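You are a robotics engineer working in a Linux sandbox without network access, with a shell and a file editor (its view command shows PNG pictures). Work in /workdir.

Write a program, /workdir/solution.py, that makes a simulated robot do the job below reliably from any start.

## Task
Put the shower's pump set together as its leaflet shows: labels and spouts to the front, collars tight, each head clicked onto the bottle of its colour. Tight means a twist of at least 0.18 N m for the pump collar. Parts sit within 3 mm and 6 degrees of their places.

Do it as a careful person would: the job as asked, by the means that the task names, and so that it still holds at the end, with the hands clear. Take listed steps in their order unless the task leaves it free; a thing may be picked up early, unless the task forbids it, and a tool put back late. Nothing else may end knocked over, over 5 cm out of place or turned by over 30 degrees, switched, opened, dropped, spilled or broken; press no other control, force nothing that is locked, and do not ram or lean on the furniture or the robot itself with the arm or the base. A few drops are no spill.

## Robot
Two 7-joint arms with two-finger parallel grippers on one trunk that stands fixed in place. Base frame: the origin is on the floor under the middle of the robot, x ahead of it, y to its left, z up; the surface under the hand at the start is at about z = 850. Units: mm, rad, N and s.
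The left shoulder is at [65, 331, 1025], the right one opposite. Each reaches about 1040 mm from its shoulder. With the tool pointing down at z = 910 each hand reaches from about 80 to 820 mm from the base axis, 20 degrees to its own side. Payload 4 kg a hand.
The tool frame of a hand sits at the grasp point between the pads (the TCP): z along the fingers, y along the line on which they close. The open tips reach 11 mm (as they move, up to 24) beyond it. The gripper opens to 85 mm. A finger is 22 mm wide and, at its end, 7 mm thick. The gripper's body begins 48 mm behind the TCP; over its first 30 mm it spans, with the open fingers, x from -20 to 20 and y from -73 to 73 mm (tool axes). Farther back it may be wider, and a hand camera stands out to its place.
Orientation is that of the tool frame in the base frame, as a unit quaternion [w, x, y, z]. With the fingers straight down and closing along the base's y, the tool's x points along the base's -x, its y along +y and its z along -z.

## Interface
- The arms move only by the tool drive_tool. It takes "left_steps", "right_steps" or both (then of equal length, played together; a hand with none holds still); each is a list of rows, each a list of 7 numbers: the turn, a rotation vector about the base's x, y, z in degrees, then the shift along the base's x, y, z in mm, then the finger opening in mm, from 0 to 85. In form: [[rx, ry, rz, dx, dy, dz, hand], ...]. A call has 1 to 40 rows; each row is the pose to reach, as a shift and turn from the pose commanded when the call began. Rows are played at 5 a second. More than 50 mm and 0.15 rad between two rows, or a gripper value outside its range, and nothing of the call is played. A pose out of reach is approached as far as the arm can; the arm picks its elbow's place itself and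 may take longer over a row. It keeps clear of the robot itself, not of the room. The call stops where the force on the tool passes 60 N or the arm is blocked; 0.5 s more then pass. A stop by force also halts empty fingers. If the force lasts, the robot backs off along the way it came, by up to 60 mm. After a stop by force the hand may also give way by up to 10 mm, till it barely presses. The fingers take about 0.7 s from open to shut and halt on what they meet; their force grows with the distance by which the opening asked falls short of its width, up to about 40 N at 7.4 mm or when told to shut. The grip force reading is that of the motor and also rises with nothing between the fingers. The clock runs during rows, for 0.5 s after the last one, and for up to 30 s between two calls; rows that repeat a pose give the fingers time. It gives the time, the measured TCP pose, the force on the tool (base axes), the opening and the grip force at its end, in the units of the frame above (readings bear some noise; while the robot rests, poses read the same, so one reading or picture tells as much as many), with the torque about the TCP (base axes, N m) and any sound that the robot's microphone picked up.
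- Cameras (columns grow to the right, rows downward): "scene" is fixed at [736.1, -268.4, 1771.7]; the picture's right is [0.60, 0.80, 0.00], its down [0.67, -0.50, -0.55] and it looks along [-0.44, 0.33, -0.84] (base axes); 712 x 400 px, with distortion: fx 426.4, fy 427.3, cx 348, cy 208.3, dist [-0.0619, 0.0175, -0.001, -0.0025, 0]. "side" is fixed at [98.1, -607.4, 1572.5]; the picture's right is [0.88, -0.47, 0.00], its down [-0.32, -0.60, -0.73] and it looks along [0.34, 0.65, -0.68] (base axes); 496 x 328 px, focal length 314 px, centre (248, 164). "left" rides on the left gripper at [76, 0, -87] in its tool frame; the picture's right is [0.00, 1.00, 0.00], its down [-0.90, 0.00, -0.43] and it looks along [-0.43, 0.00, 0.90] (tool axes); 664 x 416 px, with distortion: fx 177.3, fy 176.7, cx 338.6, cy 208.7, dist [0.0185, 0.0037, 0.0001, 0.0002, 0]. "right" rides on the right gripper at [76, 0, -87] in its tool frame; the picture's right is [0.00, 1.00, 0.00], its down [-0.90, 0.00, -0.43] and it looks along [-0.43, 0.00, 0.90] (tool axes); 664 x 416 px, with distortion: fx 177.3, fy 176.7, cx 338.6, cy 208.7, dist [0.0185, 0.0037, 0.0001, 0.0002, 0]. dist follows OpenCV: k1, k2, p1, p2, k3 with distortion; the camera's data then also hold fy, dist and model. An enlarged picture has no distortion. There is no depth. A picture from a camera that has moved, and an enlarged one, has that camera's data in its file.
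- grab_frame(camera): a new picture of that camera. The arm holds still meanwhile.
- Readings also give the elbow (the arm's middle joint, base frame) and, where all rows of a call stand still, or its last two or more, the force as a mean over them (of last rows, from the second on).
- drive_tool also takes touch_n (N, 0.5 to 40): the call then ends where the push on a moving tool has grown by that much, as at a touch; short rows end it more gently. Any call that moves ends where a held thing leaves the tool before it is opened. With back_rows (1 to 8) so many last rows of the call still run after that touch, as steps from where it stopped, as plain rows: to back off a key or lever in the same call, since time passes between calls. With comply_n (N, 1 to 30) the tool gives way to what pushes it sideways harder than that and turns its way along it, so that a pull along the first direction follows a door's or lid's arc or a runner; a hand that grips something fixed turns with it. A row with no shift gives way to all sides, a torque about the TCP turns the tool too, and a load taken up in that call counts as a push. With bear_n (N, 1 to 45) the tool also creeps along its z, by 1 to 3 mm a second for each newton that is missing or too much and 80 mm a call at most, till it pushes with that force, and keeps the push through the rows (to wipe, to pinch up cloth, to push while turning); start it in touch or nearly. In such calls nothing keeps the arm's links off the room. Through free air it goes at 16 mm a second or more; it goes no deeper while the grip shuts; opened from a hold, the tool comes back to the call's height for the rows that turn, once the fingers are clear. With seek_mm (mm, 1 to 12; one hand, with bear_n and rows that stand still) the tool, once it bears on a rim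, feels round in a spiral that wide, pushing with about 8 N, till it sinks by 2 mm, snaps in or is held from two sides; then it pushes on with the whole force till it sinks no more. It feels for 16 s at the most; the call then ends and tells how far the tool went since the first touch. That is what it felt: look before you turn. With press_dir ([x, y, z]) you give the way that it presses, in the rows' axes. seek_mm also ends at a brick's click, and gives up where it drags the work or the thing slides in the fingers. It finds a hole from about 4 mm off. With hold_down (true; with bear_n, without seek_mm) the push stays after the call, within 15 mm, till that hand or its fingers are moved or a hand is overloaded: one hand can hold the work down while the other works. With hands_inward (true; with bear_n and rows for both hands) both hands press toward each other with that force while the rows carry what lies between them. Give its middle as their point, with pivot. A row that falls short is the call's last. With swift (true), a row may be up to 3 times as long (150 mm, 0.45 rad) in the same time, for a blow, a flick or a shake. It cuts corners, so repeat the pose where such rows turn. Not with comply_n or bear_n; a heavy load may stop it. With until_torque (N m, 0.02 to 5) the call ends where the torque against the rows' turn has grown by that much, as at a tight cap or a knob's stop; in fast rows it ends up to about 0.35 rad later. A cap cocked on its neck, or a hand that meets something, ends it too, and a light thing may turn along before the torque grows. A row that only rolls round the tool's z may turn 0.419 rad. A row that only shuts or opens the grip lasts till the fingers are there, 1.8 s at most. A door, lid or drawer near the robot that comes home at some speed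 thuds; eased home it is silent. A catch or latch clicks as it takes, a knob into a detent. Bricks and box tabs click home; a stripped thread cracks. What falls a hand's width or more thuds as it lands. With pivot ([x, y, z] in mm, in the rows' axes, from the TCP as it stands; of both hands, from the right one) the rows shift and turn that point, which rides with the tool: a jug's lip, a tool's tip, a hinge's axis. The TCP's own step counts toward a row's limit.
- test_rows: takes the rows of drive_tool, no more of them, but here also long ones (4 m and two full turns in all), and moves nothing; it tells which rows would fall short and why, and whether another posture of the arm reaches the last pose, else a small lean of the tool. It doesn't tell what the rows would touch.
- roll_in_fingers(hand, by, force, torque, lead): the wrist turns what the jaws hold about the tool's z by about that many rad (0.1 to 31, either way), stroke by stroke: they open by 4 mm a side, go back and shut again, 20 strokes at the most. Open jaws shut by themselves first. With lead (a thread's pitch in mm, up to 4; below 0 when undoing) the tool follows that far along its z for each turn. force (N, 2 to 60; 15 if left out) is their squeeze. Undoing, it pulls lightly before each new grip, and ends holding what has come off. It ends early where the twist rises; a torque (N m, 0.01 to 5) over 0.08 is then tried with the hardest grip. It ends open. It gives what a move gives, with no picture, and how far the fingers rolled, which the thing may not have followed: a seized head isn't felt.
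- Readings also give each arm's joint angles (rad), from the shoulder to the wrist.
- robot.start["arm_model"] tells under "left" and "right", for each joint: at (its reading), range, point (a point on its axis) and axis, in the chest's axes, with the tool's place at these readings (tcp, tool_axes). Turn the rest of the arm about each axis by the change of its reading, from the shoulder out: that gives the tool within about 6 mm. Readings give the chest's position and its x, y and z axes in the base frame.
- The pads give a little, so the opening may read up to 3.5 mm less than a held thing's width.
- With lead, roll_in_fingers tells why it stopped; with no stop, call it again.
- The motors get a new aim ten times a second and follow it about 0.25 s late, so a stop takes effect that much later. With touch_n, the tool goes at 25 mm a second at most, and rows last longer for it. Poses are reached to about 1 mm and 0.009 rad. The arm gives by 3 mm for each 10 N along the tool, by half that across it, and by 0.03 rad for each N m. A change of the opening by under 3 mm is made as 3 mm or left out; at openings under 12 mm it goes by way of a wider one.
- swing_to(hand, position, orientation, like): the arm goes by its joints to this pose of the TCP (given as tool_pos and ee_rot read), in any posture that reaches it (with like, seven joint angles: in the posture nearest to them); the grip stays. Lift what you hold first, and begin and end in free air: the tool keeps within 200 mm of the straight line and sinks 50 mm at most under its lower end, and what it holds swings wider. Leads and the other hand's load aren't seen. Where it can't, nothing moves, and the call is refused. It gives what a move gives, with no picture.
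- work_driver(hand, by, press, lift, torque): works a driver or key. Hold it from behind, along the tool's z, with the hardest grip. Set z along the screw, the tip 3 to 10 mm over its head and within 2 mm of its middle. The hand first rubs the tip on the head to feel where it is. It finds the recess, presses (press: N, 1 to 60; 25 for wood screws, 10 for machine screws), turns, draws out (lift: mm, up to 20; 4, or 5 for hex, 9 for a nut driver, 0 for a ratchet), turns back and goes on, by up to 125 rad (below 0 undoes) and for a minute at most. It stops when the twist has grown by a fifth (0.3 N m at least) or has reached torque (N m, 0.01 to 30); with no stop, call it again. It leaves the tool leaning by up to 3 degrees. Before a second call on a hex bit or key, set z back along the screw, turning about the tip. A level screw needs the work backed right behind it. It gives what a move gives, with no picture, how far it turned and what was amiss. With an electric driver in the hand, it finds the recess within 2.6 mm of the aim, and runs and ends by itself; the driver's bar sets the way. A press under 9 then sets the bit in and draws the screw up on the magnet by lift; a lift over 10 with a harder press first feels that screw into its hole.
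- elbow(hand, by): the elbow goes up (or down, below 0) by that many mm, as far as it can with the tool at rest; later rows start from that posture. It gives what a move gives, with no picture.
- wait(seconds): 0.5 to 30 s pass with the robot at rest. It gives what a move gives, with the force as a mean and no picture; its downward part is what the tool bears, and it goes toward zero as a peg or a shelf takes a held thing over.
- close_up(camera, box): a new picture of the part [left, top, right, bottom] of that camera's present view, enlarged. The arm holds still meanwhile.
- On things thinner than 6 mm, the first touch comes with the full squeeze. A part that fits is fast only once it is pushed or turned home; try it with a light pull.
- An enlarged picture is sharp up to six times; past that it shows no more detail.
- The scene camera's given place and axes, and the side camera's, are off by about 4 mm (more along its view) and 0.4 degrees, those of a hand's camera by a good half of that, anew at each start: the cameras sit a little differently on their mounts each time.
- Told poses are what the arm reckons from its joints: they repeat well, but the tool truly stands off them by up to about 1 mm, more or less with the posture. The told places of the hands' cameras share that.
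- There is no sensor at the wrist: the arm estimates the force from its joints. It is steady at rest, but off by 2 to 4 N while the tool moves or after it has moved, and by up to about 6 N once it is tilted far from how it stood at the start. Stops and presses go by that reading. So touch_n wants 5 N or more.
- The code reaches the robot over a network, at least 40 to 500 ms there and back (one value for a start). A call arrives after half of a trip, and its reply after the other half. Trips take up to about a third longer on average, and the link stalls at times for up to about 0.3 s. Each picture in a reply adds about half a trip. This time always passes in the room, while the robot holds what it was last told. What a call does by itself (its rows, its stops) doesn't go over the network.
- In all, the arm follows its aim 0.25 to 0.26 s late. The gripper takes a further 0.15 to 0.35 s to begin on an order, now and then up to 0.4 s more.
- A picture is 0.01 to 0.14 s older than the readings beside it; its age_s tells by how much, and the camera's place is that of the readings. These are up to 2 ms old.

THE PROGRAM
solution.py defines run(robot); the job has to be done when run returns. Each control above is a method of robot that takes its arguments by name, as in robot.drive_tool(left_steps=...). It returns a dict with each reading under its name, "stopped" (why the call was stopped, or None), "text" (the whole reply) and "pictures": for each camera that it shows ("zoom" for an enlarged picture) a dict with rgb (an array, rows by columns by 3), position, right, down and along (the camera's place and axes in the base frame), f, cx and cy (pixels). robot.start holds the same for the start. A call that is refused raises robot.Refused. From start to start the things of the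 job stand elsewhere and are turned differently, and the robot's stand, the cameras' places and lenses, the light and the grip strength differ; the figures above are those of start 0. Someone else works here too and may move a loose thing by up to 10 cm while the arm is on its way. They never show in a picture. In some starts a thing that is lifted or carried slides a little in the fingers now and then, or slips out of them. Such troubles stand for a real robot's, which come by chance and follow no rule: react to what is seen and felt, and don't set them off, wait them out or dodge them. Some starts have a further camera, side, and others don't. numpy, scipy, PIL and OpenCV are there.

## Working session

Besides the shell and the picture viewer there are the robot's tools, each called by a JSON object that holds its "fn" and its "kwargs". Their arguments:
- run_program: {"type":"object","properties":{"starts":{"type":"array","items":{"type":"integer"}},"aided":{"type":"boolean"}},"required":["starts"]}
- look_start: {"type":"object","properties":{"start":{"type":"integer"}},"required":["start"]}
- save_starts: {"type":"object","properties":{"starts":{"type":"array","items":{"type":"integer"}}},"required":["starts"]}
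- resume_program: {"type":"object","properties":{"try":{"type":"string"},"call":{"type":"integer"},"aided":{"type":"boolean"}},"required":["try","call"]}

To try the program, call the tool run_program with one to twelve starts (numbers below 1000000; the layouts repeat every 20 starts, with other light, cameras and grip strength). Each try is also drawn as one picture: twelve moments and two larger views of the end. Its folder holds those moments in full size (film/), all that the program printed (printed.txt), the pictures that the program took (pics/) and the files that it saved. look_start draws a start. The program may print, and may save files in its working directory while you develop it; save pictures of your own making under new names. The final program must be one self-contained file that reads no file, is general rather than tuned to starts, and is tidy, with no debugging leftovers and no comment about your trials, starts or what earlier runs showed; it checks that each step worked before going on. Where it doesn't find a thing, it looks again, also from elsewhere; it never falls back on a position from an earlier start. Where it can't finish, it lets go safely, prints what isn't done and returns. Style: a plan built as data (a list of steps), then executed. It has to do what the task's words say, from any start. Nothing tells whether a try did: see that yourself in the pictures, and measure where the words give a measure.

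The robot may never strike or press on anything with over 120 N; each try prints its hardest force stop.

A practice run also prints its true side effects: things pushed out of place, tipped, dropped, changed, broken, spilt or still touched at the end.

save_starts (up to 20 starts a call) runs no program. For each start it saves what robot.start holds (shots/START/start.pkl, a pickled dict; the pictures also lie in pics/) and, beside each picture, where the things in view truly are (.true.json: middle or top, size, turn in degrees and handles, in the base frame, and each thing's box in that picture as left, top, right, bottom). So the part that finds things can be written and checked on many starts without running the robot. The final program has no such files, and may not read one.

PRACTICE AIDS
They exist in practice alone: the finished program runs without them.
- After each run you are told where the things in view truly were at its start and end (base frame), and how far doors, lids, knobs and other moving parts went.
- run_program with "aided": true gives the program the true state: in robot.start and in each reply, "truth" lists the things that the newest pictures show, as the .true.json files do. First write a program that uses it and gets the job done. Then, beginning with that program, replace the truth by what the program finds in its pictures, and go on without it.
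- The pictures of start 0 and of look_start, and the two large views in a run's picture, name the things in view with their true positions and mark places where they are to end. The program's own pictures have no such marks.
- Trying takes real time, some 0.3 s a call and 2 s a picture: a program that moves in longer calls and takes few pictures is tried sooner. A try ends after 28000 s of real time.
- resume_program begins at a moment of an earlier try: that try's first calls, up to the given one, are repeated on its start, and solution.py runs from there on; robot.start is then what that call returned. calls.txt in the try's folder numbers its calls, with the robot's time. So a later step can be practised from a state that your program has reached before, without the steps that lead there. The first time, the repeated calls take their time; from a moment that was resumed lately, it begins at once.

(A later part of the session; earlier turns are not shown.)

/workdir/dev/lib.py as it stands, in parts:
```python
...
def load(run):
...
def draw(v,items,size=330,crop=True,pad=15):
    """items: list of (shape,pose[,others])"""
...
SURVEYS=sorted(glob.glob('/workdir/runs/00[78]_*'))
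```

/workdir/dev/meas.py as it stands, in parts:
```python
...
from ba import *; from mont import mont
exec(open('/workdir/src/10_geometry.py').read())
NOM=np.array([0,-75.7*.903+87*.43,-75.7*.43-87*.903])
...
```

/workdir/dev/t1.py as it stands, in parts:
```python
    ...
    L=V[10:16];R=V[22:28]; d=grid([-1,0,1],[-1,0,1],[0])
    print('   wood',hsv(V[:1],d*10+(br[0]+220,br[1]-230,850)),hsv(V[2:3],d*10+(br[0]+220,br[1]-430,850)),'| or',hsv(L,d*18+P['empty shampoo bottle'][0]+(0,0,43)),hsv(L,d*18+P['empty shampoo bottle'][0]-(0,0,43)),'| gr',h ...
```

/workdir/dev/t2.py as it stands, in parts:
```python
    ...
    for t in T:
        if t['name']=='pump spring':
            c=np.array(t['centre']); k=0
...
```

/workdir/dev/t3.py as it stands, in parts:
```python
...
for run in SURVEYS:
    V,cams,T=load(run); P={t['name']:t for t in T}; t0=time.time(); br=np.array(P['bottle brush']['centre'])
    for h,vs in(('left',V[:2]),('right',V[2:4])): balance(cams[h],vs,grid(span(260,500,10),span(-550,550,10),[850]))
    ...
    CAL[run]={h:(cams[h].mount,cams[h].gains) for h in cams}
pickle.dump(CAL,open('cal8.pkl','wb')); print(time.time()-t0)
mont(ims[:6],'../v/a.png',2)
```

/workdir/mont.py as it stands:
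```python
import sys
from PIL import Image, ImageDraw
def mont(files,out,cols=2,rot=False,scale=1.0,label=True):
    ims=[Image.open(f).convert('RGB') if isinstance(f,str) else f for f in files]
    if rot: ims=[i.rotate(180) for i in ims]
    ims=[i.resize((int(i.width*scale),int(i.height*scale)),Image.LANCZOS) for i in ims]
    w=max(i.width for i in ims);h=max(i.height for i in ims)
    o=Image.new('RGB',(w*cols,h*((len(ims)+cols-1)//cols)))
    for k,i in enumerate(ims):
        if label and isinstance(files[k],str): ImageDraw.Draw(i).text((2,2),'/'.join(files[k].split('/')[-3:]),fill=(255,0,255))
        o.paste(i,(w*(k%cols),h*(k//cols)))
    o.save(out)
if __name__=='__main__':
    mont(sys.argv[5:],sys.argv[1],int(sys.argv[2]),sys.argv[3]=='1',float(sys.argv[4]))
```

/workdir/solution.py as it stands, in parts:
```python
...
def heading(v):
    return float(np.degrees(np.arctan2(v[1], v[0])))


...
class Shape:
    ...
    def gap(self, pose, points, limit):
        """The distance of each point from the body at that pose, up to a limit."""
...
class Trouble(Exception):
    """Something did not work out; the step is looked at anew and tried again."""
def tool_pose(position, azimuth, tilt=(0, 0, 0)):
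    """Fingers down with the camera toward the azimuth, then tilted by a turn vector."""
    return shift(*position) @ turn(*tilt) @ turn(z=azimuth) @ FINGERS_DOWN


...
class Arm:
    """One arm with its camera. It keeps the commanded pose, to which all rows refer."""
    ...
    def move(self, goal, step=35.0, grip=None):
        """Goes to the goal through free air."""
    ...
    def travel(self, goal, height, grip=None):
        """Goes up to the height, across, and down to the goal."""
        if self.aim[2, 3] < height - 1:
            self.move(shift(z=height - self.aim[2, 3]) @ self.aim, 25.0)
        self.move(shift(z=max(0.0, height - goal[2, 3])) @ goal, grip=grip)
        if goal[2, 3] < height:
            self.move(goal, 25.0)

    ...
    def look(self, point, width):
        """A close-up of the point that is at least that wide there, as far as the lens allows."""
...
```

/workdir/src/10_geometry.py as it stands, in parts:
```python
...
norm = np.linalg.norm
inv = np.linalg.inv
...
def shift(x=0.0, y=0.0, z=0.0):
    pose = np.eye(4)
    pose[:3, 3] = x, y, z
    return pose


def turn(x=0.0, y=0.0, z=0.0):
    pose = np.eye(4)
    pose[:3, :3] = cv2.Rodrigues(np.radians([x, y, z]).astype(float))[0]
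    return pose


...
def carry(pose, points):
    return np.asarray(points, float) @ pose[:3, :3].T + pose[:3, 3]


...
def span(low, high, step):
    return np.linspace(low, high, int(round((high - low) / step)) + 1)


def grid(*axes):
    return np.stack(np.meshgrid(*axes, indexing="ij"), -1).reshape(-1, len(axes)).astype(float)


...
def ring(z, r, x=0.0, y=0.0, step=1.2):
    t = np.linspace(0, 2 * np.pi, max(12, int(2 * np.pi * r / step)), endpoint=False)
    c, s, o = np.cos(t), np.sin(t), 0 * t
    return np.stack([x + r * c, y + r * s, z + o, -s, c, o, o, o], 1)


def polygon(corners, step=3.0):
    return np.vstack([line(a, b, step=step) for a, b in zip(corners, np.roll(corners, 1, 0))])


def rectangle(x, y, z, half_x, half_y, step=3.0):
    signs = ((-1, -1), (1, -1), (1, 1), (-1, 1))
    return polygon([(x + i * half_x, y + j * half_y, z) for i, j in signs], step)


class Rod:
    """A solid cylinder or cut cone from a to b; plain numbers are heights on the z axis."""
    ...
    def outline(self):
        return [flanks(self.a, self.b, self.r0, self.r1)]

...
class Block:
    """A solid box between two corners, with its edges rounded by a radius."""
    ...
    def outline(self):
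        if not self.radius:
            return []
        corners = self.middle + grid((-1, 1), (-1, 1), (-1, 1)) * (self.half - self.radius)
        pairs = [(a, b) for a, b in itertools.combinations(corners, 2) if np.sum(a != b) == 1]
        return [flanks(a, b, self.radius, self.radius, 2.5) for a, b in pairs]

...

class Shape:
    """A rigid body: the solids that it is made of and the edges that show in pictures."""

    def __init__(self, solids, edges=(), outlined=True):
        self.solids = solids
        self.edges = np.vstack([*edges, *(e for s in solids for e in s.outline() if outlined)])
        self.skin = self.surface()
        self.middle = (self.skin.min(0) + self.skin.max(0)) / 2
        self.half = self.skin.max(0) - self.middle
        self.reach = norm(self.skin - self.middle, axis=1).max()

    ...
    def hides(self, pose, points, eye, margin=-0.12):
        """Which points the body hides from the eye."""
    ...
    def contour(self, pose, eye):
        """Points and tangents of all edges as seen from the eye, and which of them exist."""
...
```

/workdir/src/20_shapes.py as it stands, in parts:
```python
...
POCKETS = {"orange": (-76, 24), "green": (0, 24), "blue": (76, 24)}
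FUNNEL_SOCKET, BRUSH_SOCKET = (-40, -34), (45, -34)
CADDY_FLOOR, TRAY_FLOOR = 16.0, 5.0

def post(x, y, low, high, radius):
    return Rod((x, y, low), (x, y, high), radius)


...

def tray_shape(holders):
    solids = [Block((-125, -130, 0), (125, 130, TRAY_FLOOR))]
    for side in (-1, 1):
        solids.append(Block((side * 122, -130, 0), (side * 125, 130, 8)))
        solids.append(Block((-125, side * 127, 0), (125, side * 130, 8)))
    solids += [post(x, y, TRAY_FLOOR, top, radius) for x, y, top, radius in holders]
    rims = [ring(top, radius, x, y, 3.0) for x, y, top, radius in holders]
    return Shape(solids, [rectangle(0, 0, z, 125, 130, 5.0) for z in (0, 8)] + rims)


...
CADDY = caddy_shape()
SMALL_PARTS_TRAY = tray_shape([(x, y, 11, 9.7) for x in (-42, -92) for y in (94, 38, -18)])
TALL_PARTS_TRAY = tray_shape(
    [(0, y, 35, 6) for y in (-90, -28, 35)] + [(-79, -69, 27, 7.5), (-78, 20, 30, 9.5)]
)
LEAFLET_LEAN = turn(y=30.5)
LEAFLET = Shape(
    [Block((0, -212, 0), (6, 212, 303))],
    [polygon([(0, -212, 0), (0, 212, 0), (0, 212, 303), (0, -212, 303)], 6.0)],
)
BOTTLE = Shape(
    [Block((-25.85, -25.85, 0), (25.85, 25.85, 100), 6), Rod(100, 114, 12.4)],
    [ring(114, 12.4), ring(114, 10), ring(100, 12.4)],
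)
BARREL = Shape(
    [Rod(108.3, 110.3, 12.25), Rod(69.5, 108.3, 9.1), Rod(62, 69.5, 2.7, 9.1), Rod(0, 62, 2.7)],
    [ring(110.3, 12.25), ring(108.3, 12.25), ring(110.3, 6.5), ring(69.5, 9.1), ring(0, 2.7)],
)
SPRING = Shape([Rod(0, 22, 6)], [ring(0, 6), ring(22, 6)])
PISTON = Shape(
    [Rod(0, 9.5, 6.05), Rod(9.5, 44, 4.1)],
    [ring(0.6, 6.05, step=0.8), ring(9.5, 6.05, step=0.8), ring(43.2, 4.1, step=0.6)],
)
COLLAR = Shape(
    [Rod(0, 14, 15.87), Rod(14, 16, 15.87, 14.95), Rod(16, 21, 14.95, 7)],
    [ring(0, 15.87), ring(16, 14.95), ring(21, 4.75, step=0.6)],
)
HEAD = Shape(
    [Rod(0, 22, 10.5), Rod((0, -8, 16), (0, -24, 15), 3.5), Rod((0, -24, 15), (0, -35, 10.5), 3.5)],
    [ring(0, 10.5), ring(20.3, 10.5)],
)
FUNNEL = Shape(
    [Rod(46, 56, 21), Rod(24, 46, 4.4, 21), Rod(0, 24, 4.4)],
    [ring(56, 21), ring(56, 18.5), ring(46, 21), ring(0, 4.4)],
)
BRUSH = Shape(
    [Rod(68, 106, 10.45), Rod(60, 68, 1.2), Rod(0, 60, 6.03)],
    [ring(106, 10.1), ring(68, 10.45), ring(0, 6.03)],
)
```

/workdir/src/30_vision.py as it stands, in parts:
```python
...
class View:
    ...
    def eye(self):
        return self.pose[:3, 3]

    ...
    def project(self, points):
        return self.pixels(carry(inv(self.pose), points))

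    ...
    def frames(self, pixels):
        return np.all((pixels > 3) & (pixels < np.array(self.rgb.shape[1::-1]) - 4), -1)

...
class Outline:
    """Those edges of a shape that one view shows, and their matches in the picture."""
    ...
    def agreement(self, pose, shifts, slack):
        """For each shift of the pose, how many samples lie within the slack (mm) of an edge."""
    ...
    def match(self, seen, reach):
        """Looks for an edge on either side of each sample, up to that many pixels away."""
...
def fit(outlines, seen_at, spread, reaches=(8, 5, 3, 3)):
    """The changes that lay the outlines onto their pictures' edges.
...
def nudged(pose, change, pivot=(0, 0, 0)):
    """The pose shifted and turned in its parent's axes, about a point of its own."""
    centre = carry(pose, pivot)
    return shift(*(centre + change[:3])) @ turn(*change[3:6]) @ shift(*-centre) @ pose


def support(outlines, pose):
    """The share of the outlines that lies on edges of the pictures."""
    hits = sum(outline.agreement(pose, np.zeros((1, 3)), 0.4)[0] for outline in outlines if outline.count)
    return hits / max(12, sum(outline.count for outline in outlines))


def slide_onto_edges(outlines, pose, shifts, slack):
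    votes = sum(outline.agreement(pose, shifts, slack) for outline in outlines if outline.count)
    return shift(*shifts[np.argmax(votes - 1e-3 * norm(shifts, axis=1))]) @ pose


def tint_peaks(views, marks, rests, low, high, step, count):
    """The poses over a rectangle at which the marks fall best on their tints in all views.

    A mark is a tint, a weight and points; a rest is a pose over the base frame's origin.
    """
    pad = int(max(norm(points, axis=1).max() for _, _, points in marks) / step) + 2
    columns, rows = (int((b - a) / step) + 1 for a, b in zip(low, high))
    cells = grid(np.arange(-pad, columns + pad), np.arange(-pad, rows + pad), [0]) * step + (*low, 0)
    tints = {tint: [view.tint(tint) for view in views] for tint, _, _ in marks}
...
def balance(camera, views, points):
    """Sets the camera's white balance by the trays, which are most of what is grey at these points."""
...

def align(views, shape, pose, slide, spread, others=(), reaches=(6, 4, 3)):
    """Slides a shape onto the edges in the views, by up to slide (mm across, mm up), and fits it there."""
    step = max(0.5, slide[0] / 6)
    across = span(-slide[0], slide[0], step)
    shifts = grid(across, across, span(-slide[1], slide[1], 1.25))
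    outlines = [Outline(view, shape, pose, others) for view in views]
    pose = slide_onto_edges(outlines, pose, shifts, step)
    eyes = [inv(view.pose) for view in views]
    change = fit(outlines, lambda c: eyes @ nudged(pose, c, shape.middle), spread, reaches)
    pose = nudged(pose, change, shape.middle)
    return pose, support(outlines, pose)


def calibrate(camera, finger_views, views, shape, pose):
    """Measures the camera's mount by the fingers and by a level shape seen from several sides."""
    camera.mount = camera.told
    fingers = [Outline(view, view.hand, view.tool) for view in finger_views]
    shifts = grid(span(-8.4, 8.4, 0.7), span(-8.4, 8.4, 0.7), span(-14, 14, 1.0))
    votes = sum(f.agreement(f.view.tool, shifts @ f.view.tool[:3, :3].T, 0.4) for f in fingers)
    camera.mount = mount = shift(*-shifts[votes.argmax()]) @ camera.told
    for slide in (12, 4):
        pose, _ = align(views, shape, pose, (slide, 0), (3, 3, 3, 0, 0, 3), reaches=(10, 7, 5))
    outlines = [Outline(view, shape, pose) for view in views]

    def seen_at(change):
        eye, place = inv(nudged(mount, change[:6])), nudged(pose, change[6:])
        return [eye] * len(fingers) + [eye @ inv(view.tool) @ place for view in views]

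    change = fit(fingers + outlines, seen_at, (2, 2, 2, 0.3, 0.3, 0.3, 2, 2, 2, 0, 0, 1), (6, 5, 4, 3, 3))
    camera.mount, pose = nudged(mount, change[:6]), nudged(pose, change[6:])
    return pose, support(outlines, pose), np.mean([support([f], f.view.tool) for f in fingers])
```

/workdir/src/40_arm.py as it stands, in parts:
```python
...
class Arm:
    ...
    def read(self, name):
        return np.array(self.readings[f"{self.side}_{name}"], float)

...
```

View /workdir/v/a.png

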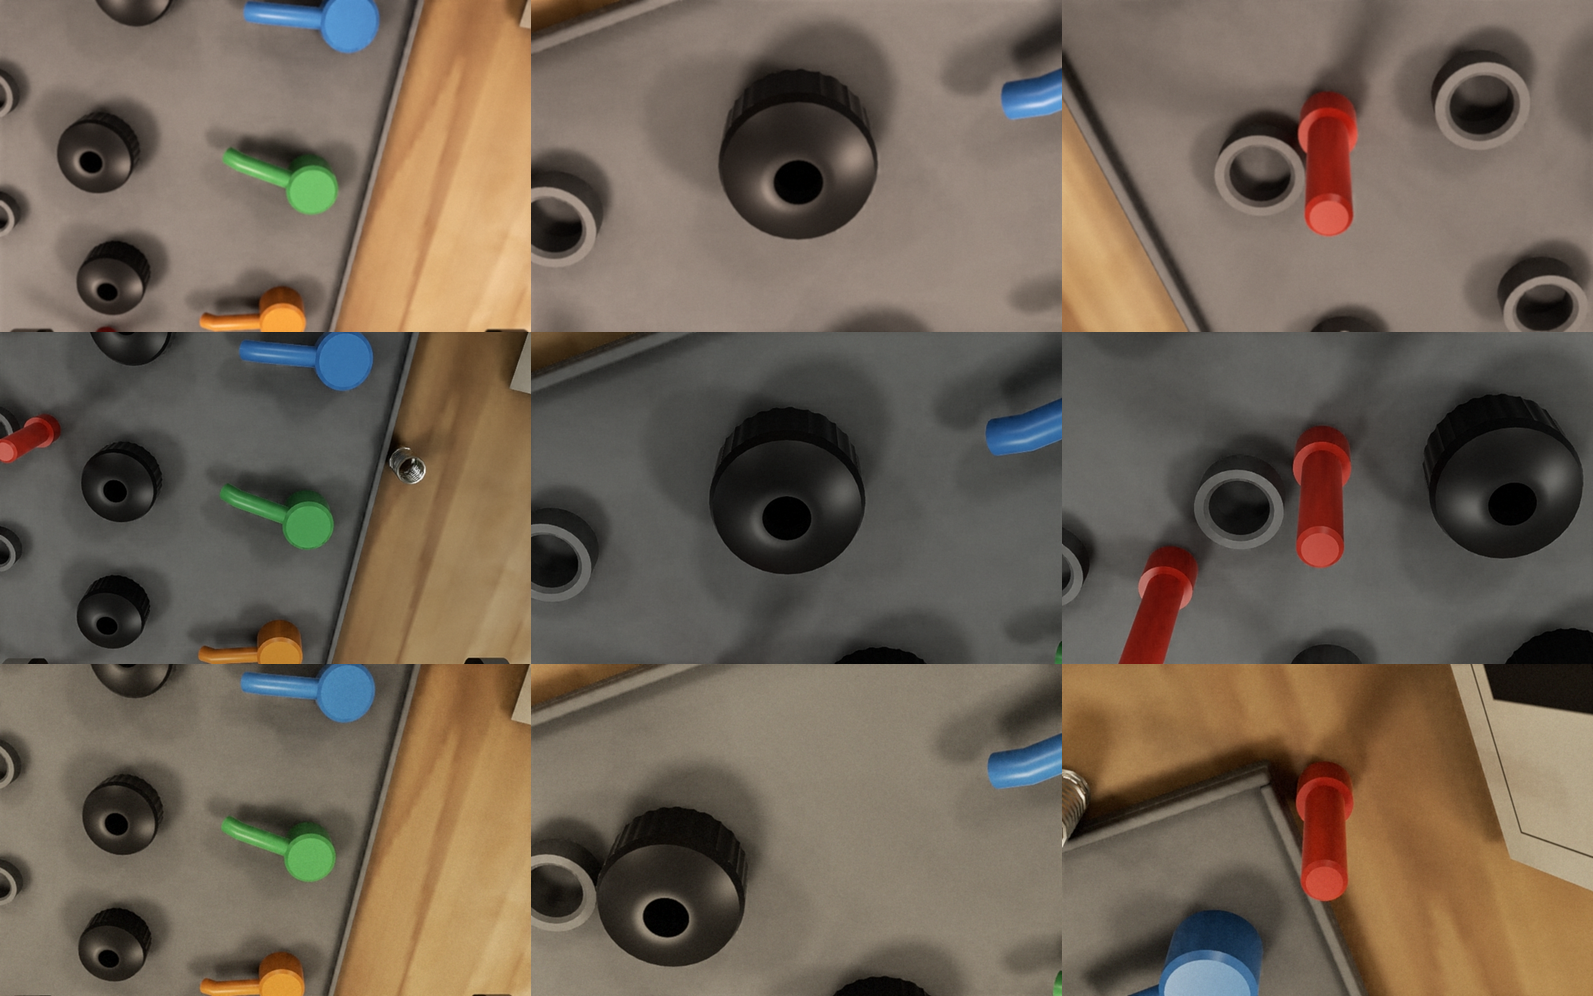

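```bash
cd /workdir && cat > src/35_things.py <<'E'
# ---------------------------------------------------------------------------
# The things on the bench, and what is known of them.
# ---------------------------------------------------------------------------


@dataclass(eq=False)
class Thing:
    """A thing, the marks (tint, weight, points) that it is known by, and its pose once found."""

    name: str
    shape: Shape
    marks: list
    yaws: range = range(1)
    pose: np.ndarray = None

    @property
    def round(self):
        return len(self.yaws) == 1

    @property
    def middle(self):
        return carry(self.pose, self.shape.middle)


def hoops(*heights_and_radii, x=0.0, y=0.0):
    return np.vstack([ring(z, r, x, y, 8.0)[:, :3] for z, r in heights_and_radii])


def border(x, y, z, half_x, half_y):
    return rectangle(x, y, z, half_x, half_y, 16.0)[:, :3]


def plain(tint, inside, outside, contrast=0.6):
    return [(tint, 1.0, inside), (tint, -contrast, outside)]


def new_caddy():
    plate = np.vstack([border(0, 0, 16, 113, 53), grid(span(-100, 100, 20), (-48, -18), [16])])
    floors = np.vstack([border(x, y, 16, 8, 8) for x, y in POCKETS.values()])
    rims = [border(x, y, 42, 30, 30) for x, y in POCKETS.values()]
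    rims += [hoops((42, 8), x=x, y=y) for x, y in (FUNNEL_SOCKET, BRUSH_SOCKET)]
    weighted = [(0.6, plate), (0.4, floors), (-0.6, np.vstack(rims)), (-0.5, border(0, 0, 8, 132, 72))]
    return Thing("caddy", CADDY, [("black", *mark) for mark in weighted], range(0, 360, 5))


def new_tray(shape):
    inside = np.vstack([border(0, 0, 5, 117, 122), border(0, 0, 5, 70, 70)])
    return Thing("tray", shape, plain("grey", inside, border(0, 0, 0, 133, 138), 1.0), range(-21, 22, 3))


def new_leaflet():
    inside = grid([0], span(-200, 200, 20), (8, 16))
    outside = np.vstack([grid([0], span(-200, 200, 50), [-12]), grid([0], (-224, 224), (6, 12, 18, 24))])
    marks = plain("paper", carry(LEAFLET_LEAN, inside), carry(LEAFLET_LEAN, outside), 1.0)
    return Thing("leaflet", LEAFLET, marks, range(-21, 22, 3))


def new_bottle(colour):
    inside = np.vstack([border(0, 0, z, 22, 22) for z in (12, 80, 96)])
    marks = plain(colour, inside, border(0, 0, 96, 32, 32))
    return Thing(f"{colour} bottle", BOTTLE, marks, range(0, 90, 6))


def new_barrel():
    marks = plain("white", hoops((110, 9.5), (108, 10), (80, 7)), hoops((110, 17)))
    return Thing("barrel", BARREL, marks + [("purple", -1.0, hoops((40, 2), (54, 2)))])


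def new_spring():
    return Thing("spring", SPRING, plain("wire", hoops((3, 5), (12, 5), (21, 5)), hoops((3, 11), (21, 11))))


def new_piston():
    inside, outside = hoops((4, 4.5), (16, 2), (28, 2), (42, 2.5)), hoops((4, 10), (42, 8))
    return Thing("piston", PISTON, plain("red", inside, outside))


def new_collar():
    inside = hoops((2, 14), (14, 14), (18, 9), (20, 2))
    return Thing("collar", COLLAR, plain("black", inside, hoops((14, 21), (14, 25))))


def new_head(colour):
    tint = "amber" if colour == "orange" else colour
    body = plain(tint, hoops((20, 8), (20, 4)), hoops((20, 15), (20, 19)))
    spout = plain(tint, grid([0], span(-30, -14, 2), [16]), grid((-7, 7), span(-30, -18, 4), [16]))
    marks = [(tint, weight / 2, points) for _, weight, points in body + spout]
    return Thing(f"{colour} head", HEAD, marks, range(0, 360, 5))


def new_funnel():
    return Thing("funnel", FUNNEL, plain("yellow", hoops((54, 19), (48, 17), (36, 9)), hoops((54, 26))))


def new_brush():
    bristles = plain("white", hoops((104, 8), (88, 8), (72, 8)), hoops((104, 15)))
    return Thing("brush", BRUSH, bristles + [("purple", 0.5, hoops((40, 3), (54, 3)))])


E
python - <<'E'
s=open('/workdir/src/10_geometry.py').read()
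s=s.replace('''class Shape:
''','''class Placed:
    """A solid at a pose within its body."""

    def __init__(self, solid, pose):
        self.solid, self.pose = solid, pose

    def distance(self, points):
        return self.solid.distance(carry(inv(self.pose), points))

    def surface(self):
        return carry(self.pose, self.solid.surface())


class Shape:
''')
s=s.replace("*(e for s in solids for e in s.outline() if outlined)","*(e for solid in solids if outlined for e in solid.outline())")
open('/workdir/src/10_geometry.py','w').write(s)
s=open('/workdir/src/20_shapes.py').read()
s=s.replace('''    [Block((0, -212, 0), (6, 212, 303))],
    [polygon([(0, -212, 0), (0, 212, 0), (0, 212, 303), (0, -212, 303)], 6.0)],
''','''    [Placed(Block((0, -212, 0), (6, 212, 303)), LEAFLET_LEAN)],
    [polygon(carry(LEAFLET_LEAN, [(0, -212, 0), (0, 212, 0), (0, 212, 303), (0, -212, 303)]), 6.0)],
    outlined=False,
''')
open('/workdir/src/20_shapes.py','w').write(s)
E
cat > dev/t4.py <<'E'
from lib import *
CAL=pickle.load(open('cal8.pkl','rb')); OUT={}
NM={'orange bottle':'empty shampoo bottle','green bottle':'empty conditioner bottle','blue bottle':'empty body wash bottle','barrel':'pump barrel','spring':'pump spring','piston':'pump piston','collar':'pump collar','funnel':'refill funnel','brush':'bottle brush'}
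RES={}
for run in SURVEYS:
    V,cams,T=load(run); t0=time.time()
    for h in cams: cams[h].mount,cams[h].gains=CAL[run][h]
    trays=[];found=[]
    for sh,lo,hi,vs in((TALL_PARTS_TRAY,(250,0),(600,550),V[10:16]),(SMALL_PARTS_TRAY,(250,-550),(600,0),V[22:28]),(LEAFLET,(450,-300),(750,300),[])):
        t=new_tray(sh) if vs else new_leaflet(); s,p=tint_peaks(V[:4],t.marks,[shift(z=850)@turn(z=a) for a in t.yaws],lo,hi,4,1)[0]
        q,sup=align(V[:4],sh,p,(12,0),(3,3,0,0,0,3),reaches=(8,5,3)); RES.setdefault(t.name,[]).append('%.2f/%.2f/%.0f'%(s,sup,norm((q-p)[:3,3])))
        if vs: q,sup=align(vs,sh,q,(2,0),(3,3,0,0,0,3)); trays.append(q)
        found.append((t.name,q))
    def floor(p): return 855 if any((abs(carry(inv(t),p)[:2])<(125,130)).all() for t in trays) else 850
    for tray,vs,things in((trays[0],V[10:16],[*map(new_bottle,POCKETS),new_brush(),new_funnel(),new_barrel()]),(trays[1],V[22:28],[*map(new_head,POCKETS),new_collar(),new_piston(),new_spring()])):
        for t in things:
            n=3 if t.name in('barrel','spring','piston','collar') else 1; c=tray[:2,3]; r=np.array((190,280 if t.name=='funnel' else 190)); L=[]
            for s,p in tint_peaks(vs,t.marks,[shift(z=853)@turn(z=a) for a in t.yaws],c-r,c+r,2,n+2):
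                p[2,3]=floor(p[:3,3]); q,sup=align(vs,t.shape,p,(3,0),(1,1,.3,.5,.5,0 if t.round else 5)); L.append((s,sup,q))
            L.sort(key=lambda l:-l[0]*l[1]); tr=[np.array(x['centre']) for x in T if x['name']==NM.get(t.name)]
            e=max([min(norm(carry(q,[0,0,t.shape.middle[2]])[:2]-x[:2]) for _,_,q in L[:n]) for x in tr],default=0)
            RES.setdefault(t.name,[]).append('%.2f/%.2f>%.2f/%.2f e%.1f'%(*L[n-1][:2],*L[n][:2],e)); found+=[(t.name,q) for _,_,q in L[:n]]
    OUT[run]=found
print(time.time()-t0)
for k,v in RES.items(): print(k,' | '.join(v).replace('0.','.'))
pickle.dump(OUT,open('found8.pkl','wb'))
E
cd dev && python t4.py
```

```text
8.920019149780273
tray .70/.71/6 | .76/.76/6 | .57/.69/5 | .70/.79/5 | .69/.54/1 | .67/.73/5 | .66/.66/4 | .80/.72/4 | .43/.27/7 | .67/.78/3 | .65/.66/4 | .60/.73/9 | .64/.50/3 | .79/.75/4 | .61/.53/2 | .59/.68/4 | .70/.66/5 | .79/.78/8 | .68/.74/4 | .72/.76/7
leaflet .75/.74/6 | .75/.88/10 | .75/.94/10 | .74/.77/8 | .83/.78/11 | .89/.85/5 | .83/.76/10 | .90/.78/11 | .77/.87/1 | .76/.93/9
orange bottle .74/.43>.54/.21 e.2 | .72/.43>.56/.20 e1.1 | .67/.77>.46/.25 e1.4 | .76/.75>.50/.19 e1.1 | .66/.66>.54/.20 e.2 | .73/.77>.56/.21 e.9 | .71/.73>.52/.20 e.4 | .70/.74>.54/.20 e.3 | .75/.78>.58/.17 e.8 | .72/.44>.52/.20 e1.3
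green bottle .73/.51>.56/.17 e.5 | .72/.74>.53/.19 e.9 | .77/.79>.60/.17 e1.5 | .74/.39>.53/.17 e.9 | .73/.69>.50/.17 e.6 | .76/.77>.61/.25 e.8 | .76/.41>.57/.19 e.4 | .82/.76>.48/.24 e.4 | .73/.73>.58/.20 e.8 | .75/.74>.62/.17 e1.0
blue bottle .74/.54>.47/.19 e.6 | .72/.74>.56/.20 e.3 | .71/.75>.49/.16 e1.4 | .73/.70>.51/.15 e1.0 | .73/.70>.58/.17 e.5 | .79/.73>.55/.18 e.9 | .74/.71>.51/.20 e.5 | .76/.72>.52/.18 e.2 | .76/.75>.48/.25 e.8 | .79/.76>.56/.15 e1.4
brush 1.05/.70>.53/.45 e.3 | .99/.71>.55/.43 e.5 | .99/.69>.54/.41 e1.4 | 1.06/.66>.54/.43 e.9 | 1.01/.70>.55/.41 e.9 | .96/.69>.53/.45 e.6 | .97/.67>.53/.43 e.2 | .98/.69>.52/.43 e.4 | .81/.71>.56/.38 e.9 | .89/.70>.54/.45 e.9
funnel .59/.91>.31/.21 e.6 | .55/.91>.34/.20 e.4 | .58/.91>.37/.32 e1.2 | .61/.91>.40/.27 e.7 | .57/.92>.33/.17 e.4 | .54/.94>.33/.19 e1.1 | .66/.89>.36/.25 e.2 | .67/.91>.38/.24 e.5 | .61/.93>.38/.32 e.5 | .60/.89>.35/.29 e.7
barrel .83/.66>.36/.14 e1.0 | .82/.71>.53/.12 e.9 | .82/.68>.36/.17 e1.9 | .83/.65>.35/.15 e1.7 | .82/.68>.59/.14 e1.2 | .82/.70>.33/.18 e1.0 | .83/.67>.33/.18 e.5 | .82/.70>.37/.06 e.7 | .67/.81>.51/.06 e.6 | .83/.68>.46/.10 e1.3
orange head .88/.72>.56/.31 e.0 | .89/.77>.53/.29 e.0 | .89/.71>.60/.27 e.0 | .89/.73>.55/.40 e.0 | .73/.71>.53/.38 e.0 | .89/.74>.52/.53 e.0 | .89/.69>.52/.34 e.0 | .90/.68>.49/.27 e.0 | .89/.69>.51/.39 e.0 | .89/.73>.52/.26 e.0
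green head .87/.72>.53/.27 e.0 | .88/.75>.56/.23 e.0 | .88/.76>.55/.20 e.0 | .88/.76>.51/.22 e.0 | .87/.76>.54/.30 e.0 | .88/.72>.53/.24 e.0 | .88/.76>.53/.27 e.0 | .86/.70>.52/.22 e.0 | .87/.73>.52/.35 e.0 | .88/.72>.54/.21 e.0
blue head .86/.66>.52/.28 e.0 | .86/.75>.53/.26 e.0 | .87/.76>.55/.22 e.0 | .87/.76>.55/.28 e.0 | .87/.78>.49/.28 e.0 | .86/.72>.59/.32 e.0 | .86/.71>.54/.20 e.0 | .85/.70>.54/.24 e.0 | .86/.72>.58/.34 e.0 | .87/.65>.52/.24 e.0
collar .63/.87>.63/.14 e.6 | .71/.77>.59/.06 e.4 | .66/.89>.63/.07 e.8 | .68/.87>.60/.15 e.0 | .66/.88>.60/.08 e.4 | .64/.90>.64/.22 e.5 | .67/.84>.63/.11 e.2 | .73/.87>.64/.08 e.9 | .66/.89>.63/.37 e.4 | .67/.85>.60/.07 e.4
piston .77/.79>.18/.21 e.5 | .81/.68>.18/.26 e1.1 | .76/.85>.13/.18 e.7 | .78/.87>.27/.28 e.8 | .79/.82>.21/.21 e.7 | .76/.78>.20/.19 e.5 | .76/.87>.15/.27 e.3 | .74/.83>.28/.22 e1.5 | .75/.86>.17/.25 e.7 | .74/.78>.14/.16 e1.1
spring .63/.64>.31/.33 e1.6 | .67/.66>.33/.29 e.7 | .70/.55>.29/.31 e1.3 | .60/.66>.28/.31 e.7 | .64/.68>.33/.32 e1.4 | .55/.65>.28/.32 e1.3 | .61/.57>.31/.32 e1.0 | .49/.64>.30/.44 e1.4 | .58/.65>.31/.27 e.5 | .52/.65>.28/.32 e.9
```

```bash
cd /workdir && python - <<'E'
s=open('src/30_vision.py').read()
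a=s.index('def slide_onto_edges'); b=s.index('def tint_peaks')
s=s[:a]+s[b:]
a=s.index('def align('); b=s.index('def calibrate')
s=s[:a]+'''def align(views, shape, pose, slide, spread, others=(), reaches=(6, 4, 3)):
    """Slides a shape onto the edges in the views, by up to slide mm, and fits it there.

    Gives the pose and its support; spread is as for fit, in the base frame's axes.
    """
    outlines = [outline for view in views if (outline := Outline(view, shape, pose, others)).count]
    if not outlines:
        return pose, 0.0
    step = max(0.5, slide / 6)
    shifts = grid(span(-slide, slide, step), span(-slide, slide, step), [0])
    trials = [nudged(pose, (0, 0, 0, 0, 0, yaw), shape.middle) for yaw in span(-2 * spread[5], 2 * spread[5], 2)]
    votes = np.array([sum(outline.agreement(trial, shifts, step) for outline in outlines) for trial in trials])
    trial, best = np.unravel_index(np.argmax(votes - 1e-3 * norm(shifts, axis=1)), votes.shape)
    pose = shift(*shifts[best]) @ trials[trial]
    eyes = np.array([inv(outline.view.pose) for outline in outlines])
    change = fit(outlines, lambda change: eyes @ nudged(pose, change, shape.middle), spread, reaches)
    pose = nudged(pose, change, shape.middle)
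    return pose, support(outlines, pose)


'''+s[b:]
s=s.replace("(slide, 0), (3, 3, 3, 0, 0, 3), reaches","slide, (3, 3, 3, 0, 0, 2), reaches")
open('src/30_vision.py','w').write(s)
E
cat >> dev/lib.py <<'E'
def dimfit(make,d0,sig,obs,pose_spread=(1,1,0,0,0,0),rounds=3,reaches=(5,3,3)):
    """obs: list of (views,pose). Fits dims by keeping the sample count fixed (make must give equal counts)."""
    d=np.array(d0,float); obs=[list(o) for o in obs]
    for it in range(rounds):
        sh=make(d); sens=[make(d+np.eye(len(d))[k]*1e-4) for k in range(len(d))]; H=np.diag(1/np.square(sig)); g=H@(d-d0); allr=[]
        for o in obs:
            o[1],_=align(o[0],sh,o[1],1,pose_spread,reaches=reaches); T=o[1]; R=[];J=[]
            for v in o[0]:
                P,t,ok=sh.contour(T,v.eye); ok&=v.frames(v.project(P)); ok[ok]=~v.hand.hides(v.tool,P[ok],v.eye,.3); ok[ok]=~sh.hides(T,P[ok],v.eye); ol=Outline(v,sh,T)
                if not ol.count: continue
                ol.match(inv(v.pose)@T,reaches[min(it,len(reaches)-1)])
                f=lambda s,T:np.sum((v.project(s.contour(T,v.eye)[0][ok])-ol.matches)*ol.normals,1)[ol.matched]
                r=f(sh,T); R.append(r); J.append(np.array([(f(s,T)-r)/1e-4 for s in sens]+[(f(sh,nudged(T,np.eye(6)[k]*1e-4))-r)/1e-4 for k in range(6) if pose_spread[k]]).T)
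            if not R: continue
            r=np.concatenate(R);J=np.vstack(J); w=1/(1+(r/(2 if it<2 else 1))**2)**2; A=J.T@(J*w[:,None]); b=J.T@(w*r); n=len(d); K=A[:n,n:]@inv(A[n:,n:]+1e-3*np.eye(len(A)-n))
            H+=A[:n,:n]-K@A[n:,:n]; g+=b[:n]-K@b[n:]; allr.append(r)
        d=d-np.linalg.solve(H,g)
    return d,np.median(abs(np.concatenate(allr))),obs
E
cat > dev/t5.py <<'E'
from lib import *
CAL=pickle.load(open('cal8.pkl','rb')); F=pickle.load(open('found8.pkl','rb')); O={}
for run in [SURVEYS[i] for i in(0,1,3)]:
    V,cams,T=load(run)
    for h in cams: cams[h].mount,cams[h].gains=CAL[run][h]
    for k,(n,p) in enumerate(F[run]):
        n=n.split()[-1]+(str(k) if n=='tray' else ''); O.setdefault(n,[]).append((V[10:16] if n in('tray0','bottle','barrel','funnel','brush') else V[22:28],p))
ims=[]
def go(name,make,d0,sig,sp=(1,1,0,0,0,0),**k):
    d,m,obs=dimfit(make,np.array(d0)+.0137,sig,O[name],sp,6,**k); print(name,d,m)
    vs,p=obs[1]; vs=[v for v in vs if Outline(v,make(d),p).count>20][:3]; ims.extend(draw(v,[(make(d),p)],size=400) for v in vs[:2])
go('head',lambda d:Shape([Rod(d[0],d[1],d[2]),Rod((0,-8,d[3]),(0,-d[4],d[5]),d[6]),Rod((0,-d[4],d[5]),(0,-d[7],d[8]),d[6],d[9])],[ring(d[0],d[2]),ring(d[1],d[2])]),[0,21,10.5,16,24,15,3.5,35,10.5,3.2],[2]*10,(1,1,0,0,0,2))
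go('piston',lambda d:Shape([Rod(d[0],d[1],d[2]),Rod(d[1],d[3],d[4])],[ring(d[0],d[2]),ring(d[1],d[2]),ring(d[3],d[4])]),[0,9.5,6.05,43.5,4.1],[2]*5)
def tray(d,H):
    so=[Block((-d[0],-d[1],0),(d[0],d[1],5))]+[post(x,y,5,t,r) for x,y,t,r in H]
    return Shape(so,[rectangle(0,0,d[2],d[0],d[1],5.)]+[ring(t,r,x,y) for x,y,t,r in H])
go('tray1',lambda d:tray(d,[(x,y,t,r) for x,t,r in(d[3:6],d[6:9]) for y in d[9:12]]),[125,130,8,-42,11,9.7,-92,11,9.7,94,38,-18],[2]*12,(1,1,0,0,0,.5),reaches=(8,6,4))
go('tray0',lambda d:tray(d,[(d[3],y,d[4],d[5]) for y in d[6:9]]+[d[9:13],d[13:17]]),[125,130,8,0,35,6,-90,-28,35,-79,-69,27,7.5,-78,20,30,9.5],[3]*17,(1,1,0,0,0,.5),reaches=(8,6,4))
mont(ims,'../v/a.png',4)
E
rm -f v/*.png; cd dev && python t5.py
```

```text
head [ 0.17 19.52 10.79 14.46 24.98 13.43  3.71 35.22 11.36  3.5 ] 0.7242721323264262
piston [ 0.7   9.68  6.06 43.28  4.08] 0.3910751318687321
tray1 [124.68 129.75   8.93 -42.13  12.8    9.8  -92.22  10.73   9.79  92.16  37.06 -18.  ] 0.40451769579927355
tray0 [124.51 129.59   6.05  -1.22  35.     6.29 -90.04 -28.23  34.1  -79.81 -68.51  25.51   6.73 -79.03  20.44  31.74   9.06] 0.6999483146905348
```

View /workdir/v/a.png

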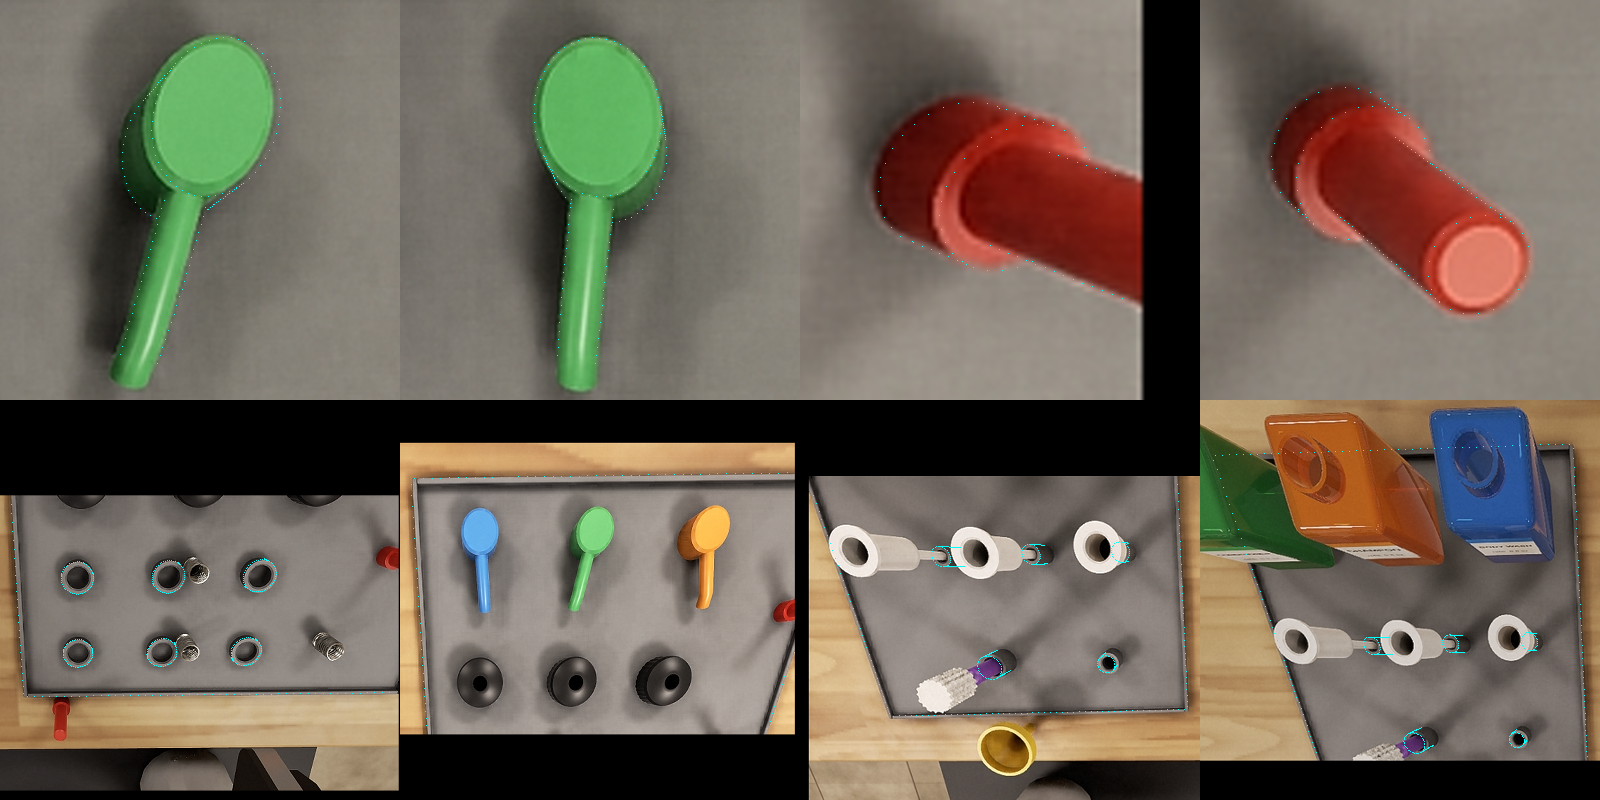

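```bash
cd /workdir && python - <<'E'
s=open('src/20_shapes.py').read()
s=s.replace("tray_shape([(x, y, 11, 9.7) for x in (-42, -92) for y in (94, 38, -18)])","tray_shape(\n    [(-42, y, 13, 9.8) for y in (92, 37, -18)] + [(-92, y, 11, 9.8) for y in (92, 38, -16)]\n)")
s=s.replace("[(0, y, 35, 6) for y in (-90, -28, 35)] + [(-79, -69, 27, 7.5), (-78, 20, 30, 9.5)]","[(-1, y, 35, 6.3) for y in (-90, -28, 34)] + [(-80, -68.5, 26, 7), (-79, 20.5, 32, 9)]")
s=s.replace("(side * 125, 130, 8)","(side * 125, 130, 9)").replace("(125, side * 130, 8)","(125, side * 130, 9)").replace("[rectangle(0, 0, z, 125, 130, 5.0) for z in (0, 8)]","[rectangle(0, 0, z, 124.8, 129.8, 5.0) for z in (0, 9)]")
open('src/20_shapes.py','w').write(s)
s=open('src/30_vision.py').read()
a=s.index('def align('); b=s.index('def calibrate')
s=s[:a]+'''def outlines_of(views, shape, pose, others=()):
    return [outline for view in views if (outline := Outline(view, shape, pose, others)).count]


def best_trial(outlines, poses, shifts, slack):
    """Of all the poses with all the shifts, the one whose outlines lie best on edges."""
    votes = np.zeros((len(poses), len(shifts))) - 1e-3 * norm(shifts, axis=1)
    for outline in outlines:
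        votes += [outline.agreement(pose, shifts, slack) for pose in poses]
    pose, offset = np.unravel_index(votes.argmax(), votes.shape)
    return shift(*shifts[offset]) @ poses[pose]


def align(views, shape, pose, slide, spread, others=(), reaches=(6, 4, 3)):
    """Slides a shape onto the edges in the views, by up to slide mm, and fits it there.

    Gives the pose and its support; spread is as for fit, in the base frame's axes.
    """
    outlines = outlines_of(views, shape, pose, others)
    if not outlines:
        return pose, 0.0
    step = max(0.5, slide / 6)
    trials = [nudged(pose, (0, 0, 0, 0, 0, yaw), shape.middle) for yaw in span(-2 * spread[5], 2 * spread[5], 2)]
    pose = best_trial(outlines, trials, grid(span(-slide, slide, step), span(-slide, slide, step), [0]), step)
    eyes = np.array([inv(outline.view.pose) for outline in outlines])
    change = fit(outlines, lambda change: eyes @ nudged(pose, change, shape.middle), spread, reaches)
    pose = nudged(pose, change, shape.middle)
    return pose, support(outlines, pose)


'''+s[b:]
open('src/30_vision.py','w').write(s)
E
cat >> src/35_things.py <<'E'
class Bench:
    """The table's height and all things that have been found on it."""

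    def __init__(self):
        self.table = NOMINAL_TABLE
        self.caddy, self.leaflet = new_caddy(), new_leaflet()
        self.trays = {"left": new_tray(TALL_PARTS_TRAY), "right": new_tray(SMALL_PARTS_TRAY)}
        self.parts = []

    def known(self, *but):
        things = [self.caddy, self.leaflet, *self.trays.values(), *self.parts]
        return [thing for thing in things if thing.pose is not None and thing not in but]

    def bodies(self, *but):
        return [(thing.shape, thing.pose) for thing in self.known(*but)]

    def floor(self, point):
        """The height of the table, the tray or the caddy under the point."""
        for base, height in [(self.caddy, CADDY_FLOOR), *((tray, TRAY_FLOOR) for tray in self.trays.values())]:
            if base.pose is not None and all(abs(carry(inv(base.pose), point)[:2]) < base.shape.half[:2]):
                return self.table + height
        return self.table

    def find_fixture(self, thing, views, low, high):
        """Finds the caddy, a tray or the leaflet within a rectangle of the table."""
        rests = [shift(z=self.table) @ turn(z=yaw) for yaw in thing.yaws]
        fits = []
        for _, pose in tint_peaks(views, thing.marks, rests, low, high, 4.0, 8):
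            fits.append(align(views, thing.shape, pose, 15, (3, 3, 0, 0, 0, 2), reaches=(8, 5, 3)))
            if fits[-1][1] > 0.6:
                break
        pose, share = max(fits, key=lambda found: found[1])
        if share > 0.3:
            thing.pose = pose
        return share > 0.3

    def sightings(self, thing, views, centre, half, count):
        """Poses at which the views show such a thing standing, the clearest first."""
        rests = [shift(z=self.table + 3) @ turn(z=yaw) for yaw in thing.yaws]
        spread, found = (1, 1, 0.1, 0.3, 0.3, 0 if thing.round else 5), []
        for score, pose in tint_peaks(views, thing.marks, rests, centre[:2] - half, centre[:2] + half, 2.0, count + 3):
            if score > 0.25:
                pose[2, 3] = self.floor(pose[:3, 3])
                pose, share = align(views, thing.shape, pose, 4, spread)
                if share > 0.5:
                    found.append((score * share, pose))
        return [pose for _, pose in sorted(found, key=lambda pair: -pair[0])]

    def is_free(self, thing, pose):
        middle = carry(pose, [thing.shape.middle])
        return all(other.shape.gap(other.pose, middle, 5)[0] > 3 for other in self.known(thing) if other in self.parts)

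    def find_parts(self, things, views, centre, half):
        """Looks for things that are alike; gives whether all of them were found."""
        missing = list(things)
        for pose in self.sightings(things[0], views, centre, half, len(things)):
            if missing and self.is_free(missing[0], pose):
                missing.pop(0).pose = pose
        return not missing

    def clearance(self, points, *but, limit=15.0):
        """How near the points come to the table or to any known thing."""
        low, high = points.min(0) - limit, points.max(0) + limit
        near = [t for t in self.known(*but) if norm(t.middle - np.clip(t.middle, low, high)) < t.shape.reach]
        return min(limit, points[:, 2].min() - self.table + 3, *(t.shape.gap(t.pose, points, limit).min() for t in near))


E
sed -i 's/^CADDY_FLOOR, TRAY_FLOOR = 16.0, 5.0/CADDY_FLOOR, TRAY_FLOOR, NOMINAL_TABLE = 16.0, 5.0, 850.0/' src/20_shapes.py
cat > src/50_survey.py <<'E'
# ---------------------------------------------------------------------------
# Looking over the bench.
# ---------------------------------------------------------------------------

HIGH = NOMINAL_TABLE + 300


class Scout:
    """Moves the hand cameras about to find things."""

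    def __init__(self, arms, bench):
        self.arms, self.bench = arms, bench

    def other(self, arm):
        return self.arms["right" if arm.side == "left" else "left"]

    def stand_by(self, arm):
        """Takes the arm to its own side, from where its camera watches the caddy."""
        x, y = self.bench.caddy.pose[:2, 3]
        post = tool_pose((x - 50, y + arm.sign * 320, self.bench.table + 230), 0, (-arm.sign * 40, 0, 0))
        if norm(arm.aim - post) > 20:
            arm.travel(post, self.bench.table + 250)

    def take_turn(self, arm):
        self.stand_by(self.other(arm))

    def overview(self, x):
        for arm in self.arms.values():
            arm.move(shift(z=max(0.0, HIGH - arm.aim[2, 3])) @ arm.aim, grip=85)
        for arm in sorted(self.arms.values(), key=lambda arm: arm.sign * arm.aim[1, 3]):
            arm.move(tool_pose((x, arm.sign * 220, HIGH + 50), 0))
        views = []
        for arm in self.arms.values():
            views += [arm.look((x + 20, arm.sign * y, NOMINAL_TABLE), 760) for y in (60, 380)]
            balance(arm.camera, views[-2:], grid(span(x - 140, x + 100, 10), span(-550, 550, 10), [NOMINAL_TABLE]))
        return views

    def calibrate(self, arm):
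        """Looks at the caddy and the fingers from three sides; gives the table's height."""
        caddy = self.bench.caddy
        natural = heading(caddy.middle - arm.shoulder)
        views, finger_views = [], []
        for azimuth, height in ((-110, 210), (110, 210), (0, 280)):
            goal = tool_pose((*caddy.middle[:2], NOMINAL_TABLE + height), natural + azimuth)
            arm.travel(goal, NOMINAL_TABLE + 210, grip=40)
            views.append(arm.look(caddy.middle, 420))
            finger_views.append(arm.look(carry(arm.pose, (0, 0, 16)), 88))
        pose, share, finger_share = calibrate(arm.camera, finger_views, views, CADDY, caddy.pose)
        print("calibrated", arm.side, pose[:3, 3], share, finger_share, arm.camera.mount[:3, 3])  # DEV
        if min(share, finger_share) < 0.7:
            raise Trouble(f"the {arm.side} camera could not be measured against the caddy")
        caddy.pose = pose
        return pose[2, 3]

    def find_fixtures(self, x):
        bench, views = self.bench, self.overview(x)
        if not bench.find_fixture(bench.caddy, views, (220, -350), (700, 350)):
            raise Trouble("the caddy was not found")
        heights = []
        for arm in self.arms.values():
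            self.take_turn(arm)
            heights.append(self.calibrate(arm))
        bench.table = bench.caddy.pose[2, 3] = np.mean(heights)
        for arm, height in zip(self.arms.values(), heights):
            arm.camera.mount = shift(z=height - bench.table) @ arm.camera.mount
        y = bench.caddy.pose[1, 3]
        for thing, low, high in (
            (bench.trays["left"], (220, y + 100), (700, y + 600)),
            (bench.trays["right"], (220, y - 600), (700, y - 100)),
            (bench.leaflet, (400, -400), (850, 400)),
        ):
            if not bench.find_fixture(thing, views, low, high):
                raise Trouble(f"a {thing.name} was not found")

    def scan(self, arm, centre):
        """Pictures of the table round the centre, from three places."""
        height, width = (290, 470) if arm.side == "left" else (220, 330)
        views = []
        for y in sorted((-0.3 * width, 0, 0.3 * width), reverse=bool(arm.aim[1, 3] > centre[1])):
            station = tool_pose((centre[0] - 50, centre[1] + y, self.bench.table + height), 0)
            arm.travel(station, self.bench.table + 220, grip=85)
            views += [arm.look((centre[0] + x, centre[1] + 0.7 * y, self.bench.table + 20), width) for x in (-80, 85)]
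        return views

    def find_parts(self, arm, things):
        self.take_turn(arm)
        centre = self.bench.trays[arm.side].middle
        views = self.scan(arm, centre)
        for name in dict.fromkeys(thing.name for thing in things):
            self.bench.find_parts([thing for thing in things if thing.name == name], views, centre, np.array((200, 280)))


E
cat > dev/e4.py <<'E'
def run(robot):
    R=dict(robot.start); arms={s:Arm(robot,s,R) for s in('left','right')}; b=Bench(); sc=Scout(arms,b); L,Rt=arms.values()
    left=[*map(new_bottle,POCKETS),new_brush(),new_funnel()]+[new_barrel() for _ in POCKETS]
    right=[*map(new_head,POCKETS)]+[f() for f in(new_collar,new_piston,new_spring) for _ in POCKETS]
    b.parts=left+right
    sc.find_fixtures(400); sc.find_parts(Rt,right)
    for t in b.known(): print(t.name,t.pose[:3,3],heading(t.pose[:,0]))
    _pickle.dump(({s:(a.camera.mount,a.camera.gains) for s,a in arms.items()},[(t.name,t.pose) for t in b.known()],b.table),open('state.pkl','wb'))
    # the right hand as the left camera sees it
    c=b.caddy.middle
    for az,g in((0,30),(90,30),(90,8),(90,60)):
        Rt.travel(tool_pose((c[0],c[1],1050),az),1050,g); L.look(Rt.pose[:3,3]+(0,0,70),400); L.look(Rt.pose[:3,3]+(0,0,10),100)
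    # low side views of the small parts
    t=b.trays['right'].middle
    for p in(tool_pose((t[0]-20,t[1]-215,950),0,(55,0,0)),):
        Rt.travel(p,1080,85)
        for th in right:
            if th.pose is not None: Rt.look(th.middle,60)
    Rt.travel(tool_pose((t[0],t[1],1100),0),1100)
E
cat src/*.py dev/e4.py dev/rec.py > solution.py
```

```text
(no output)
```

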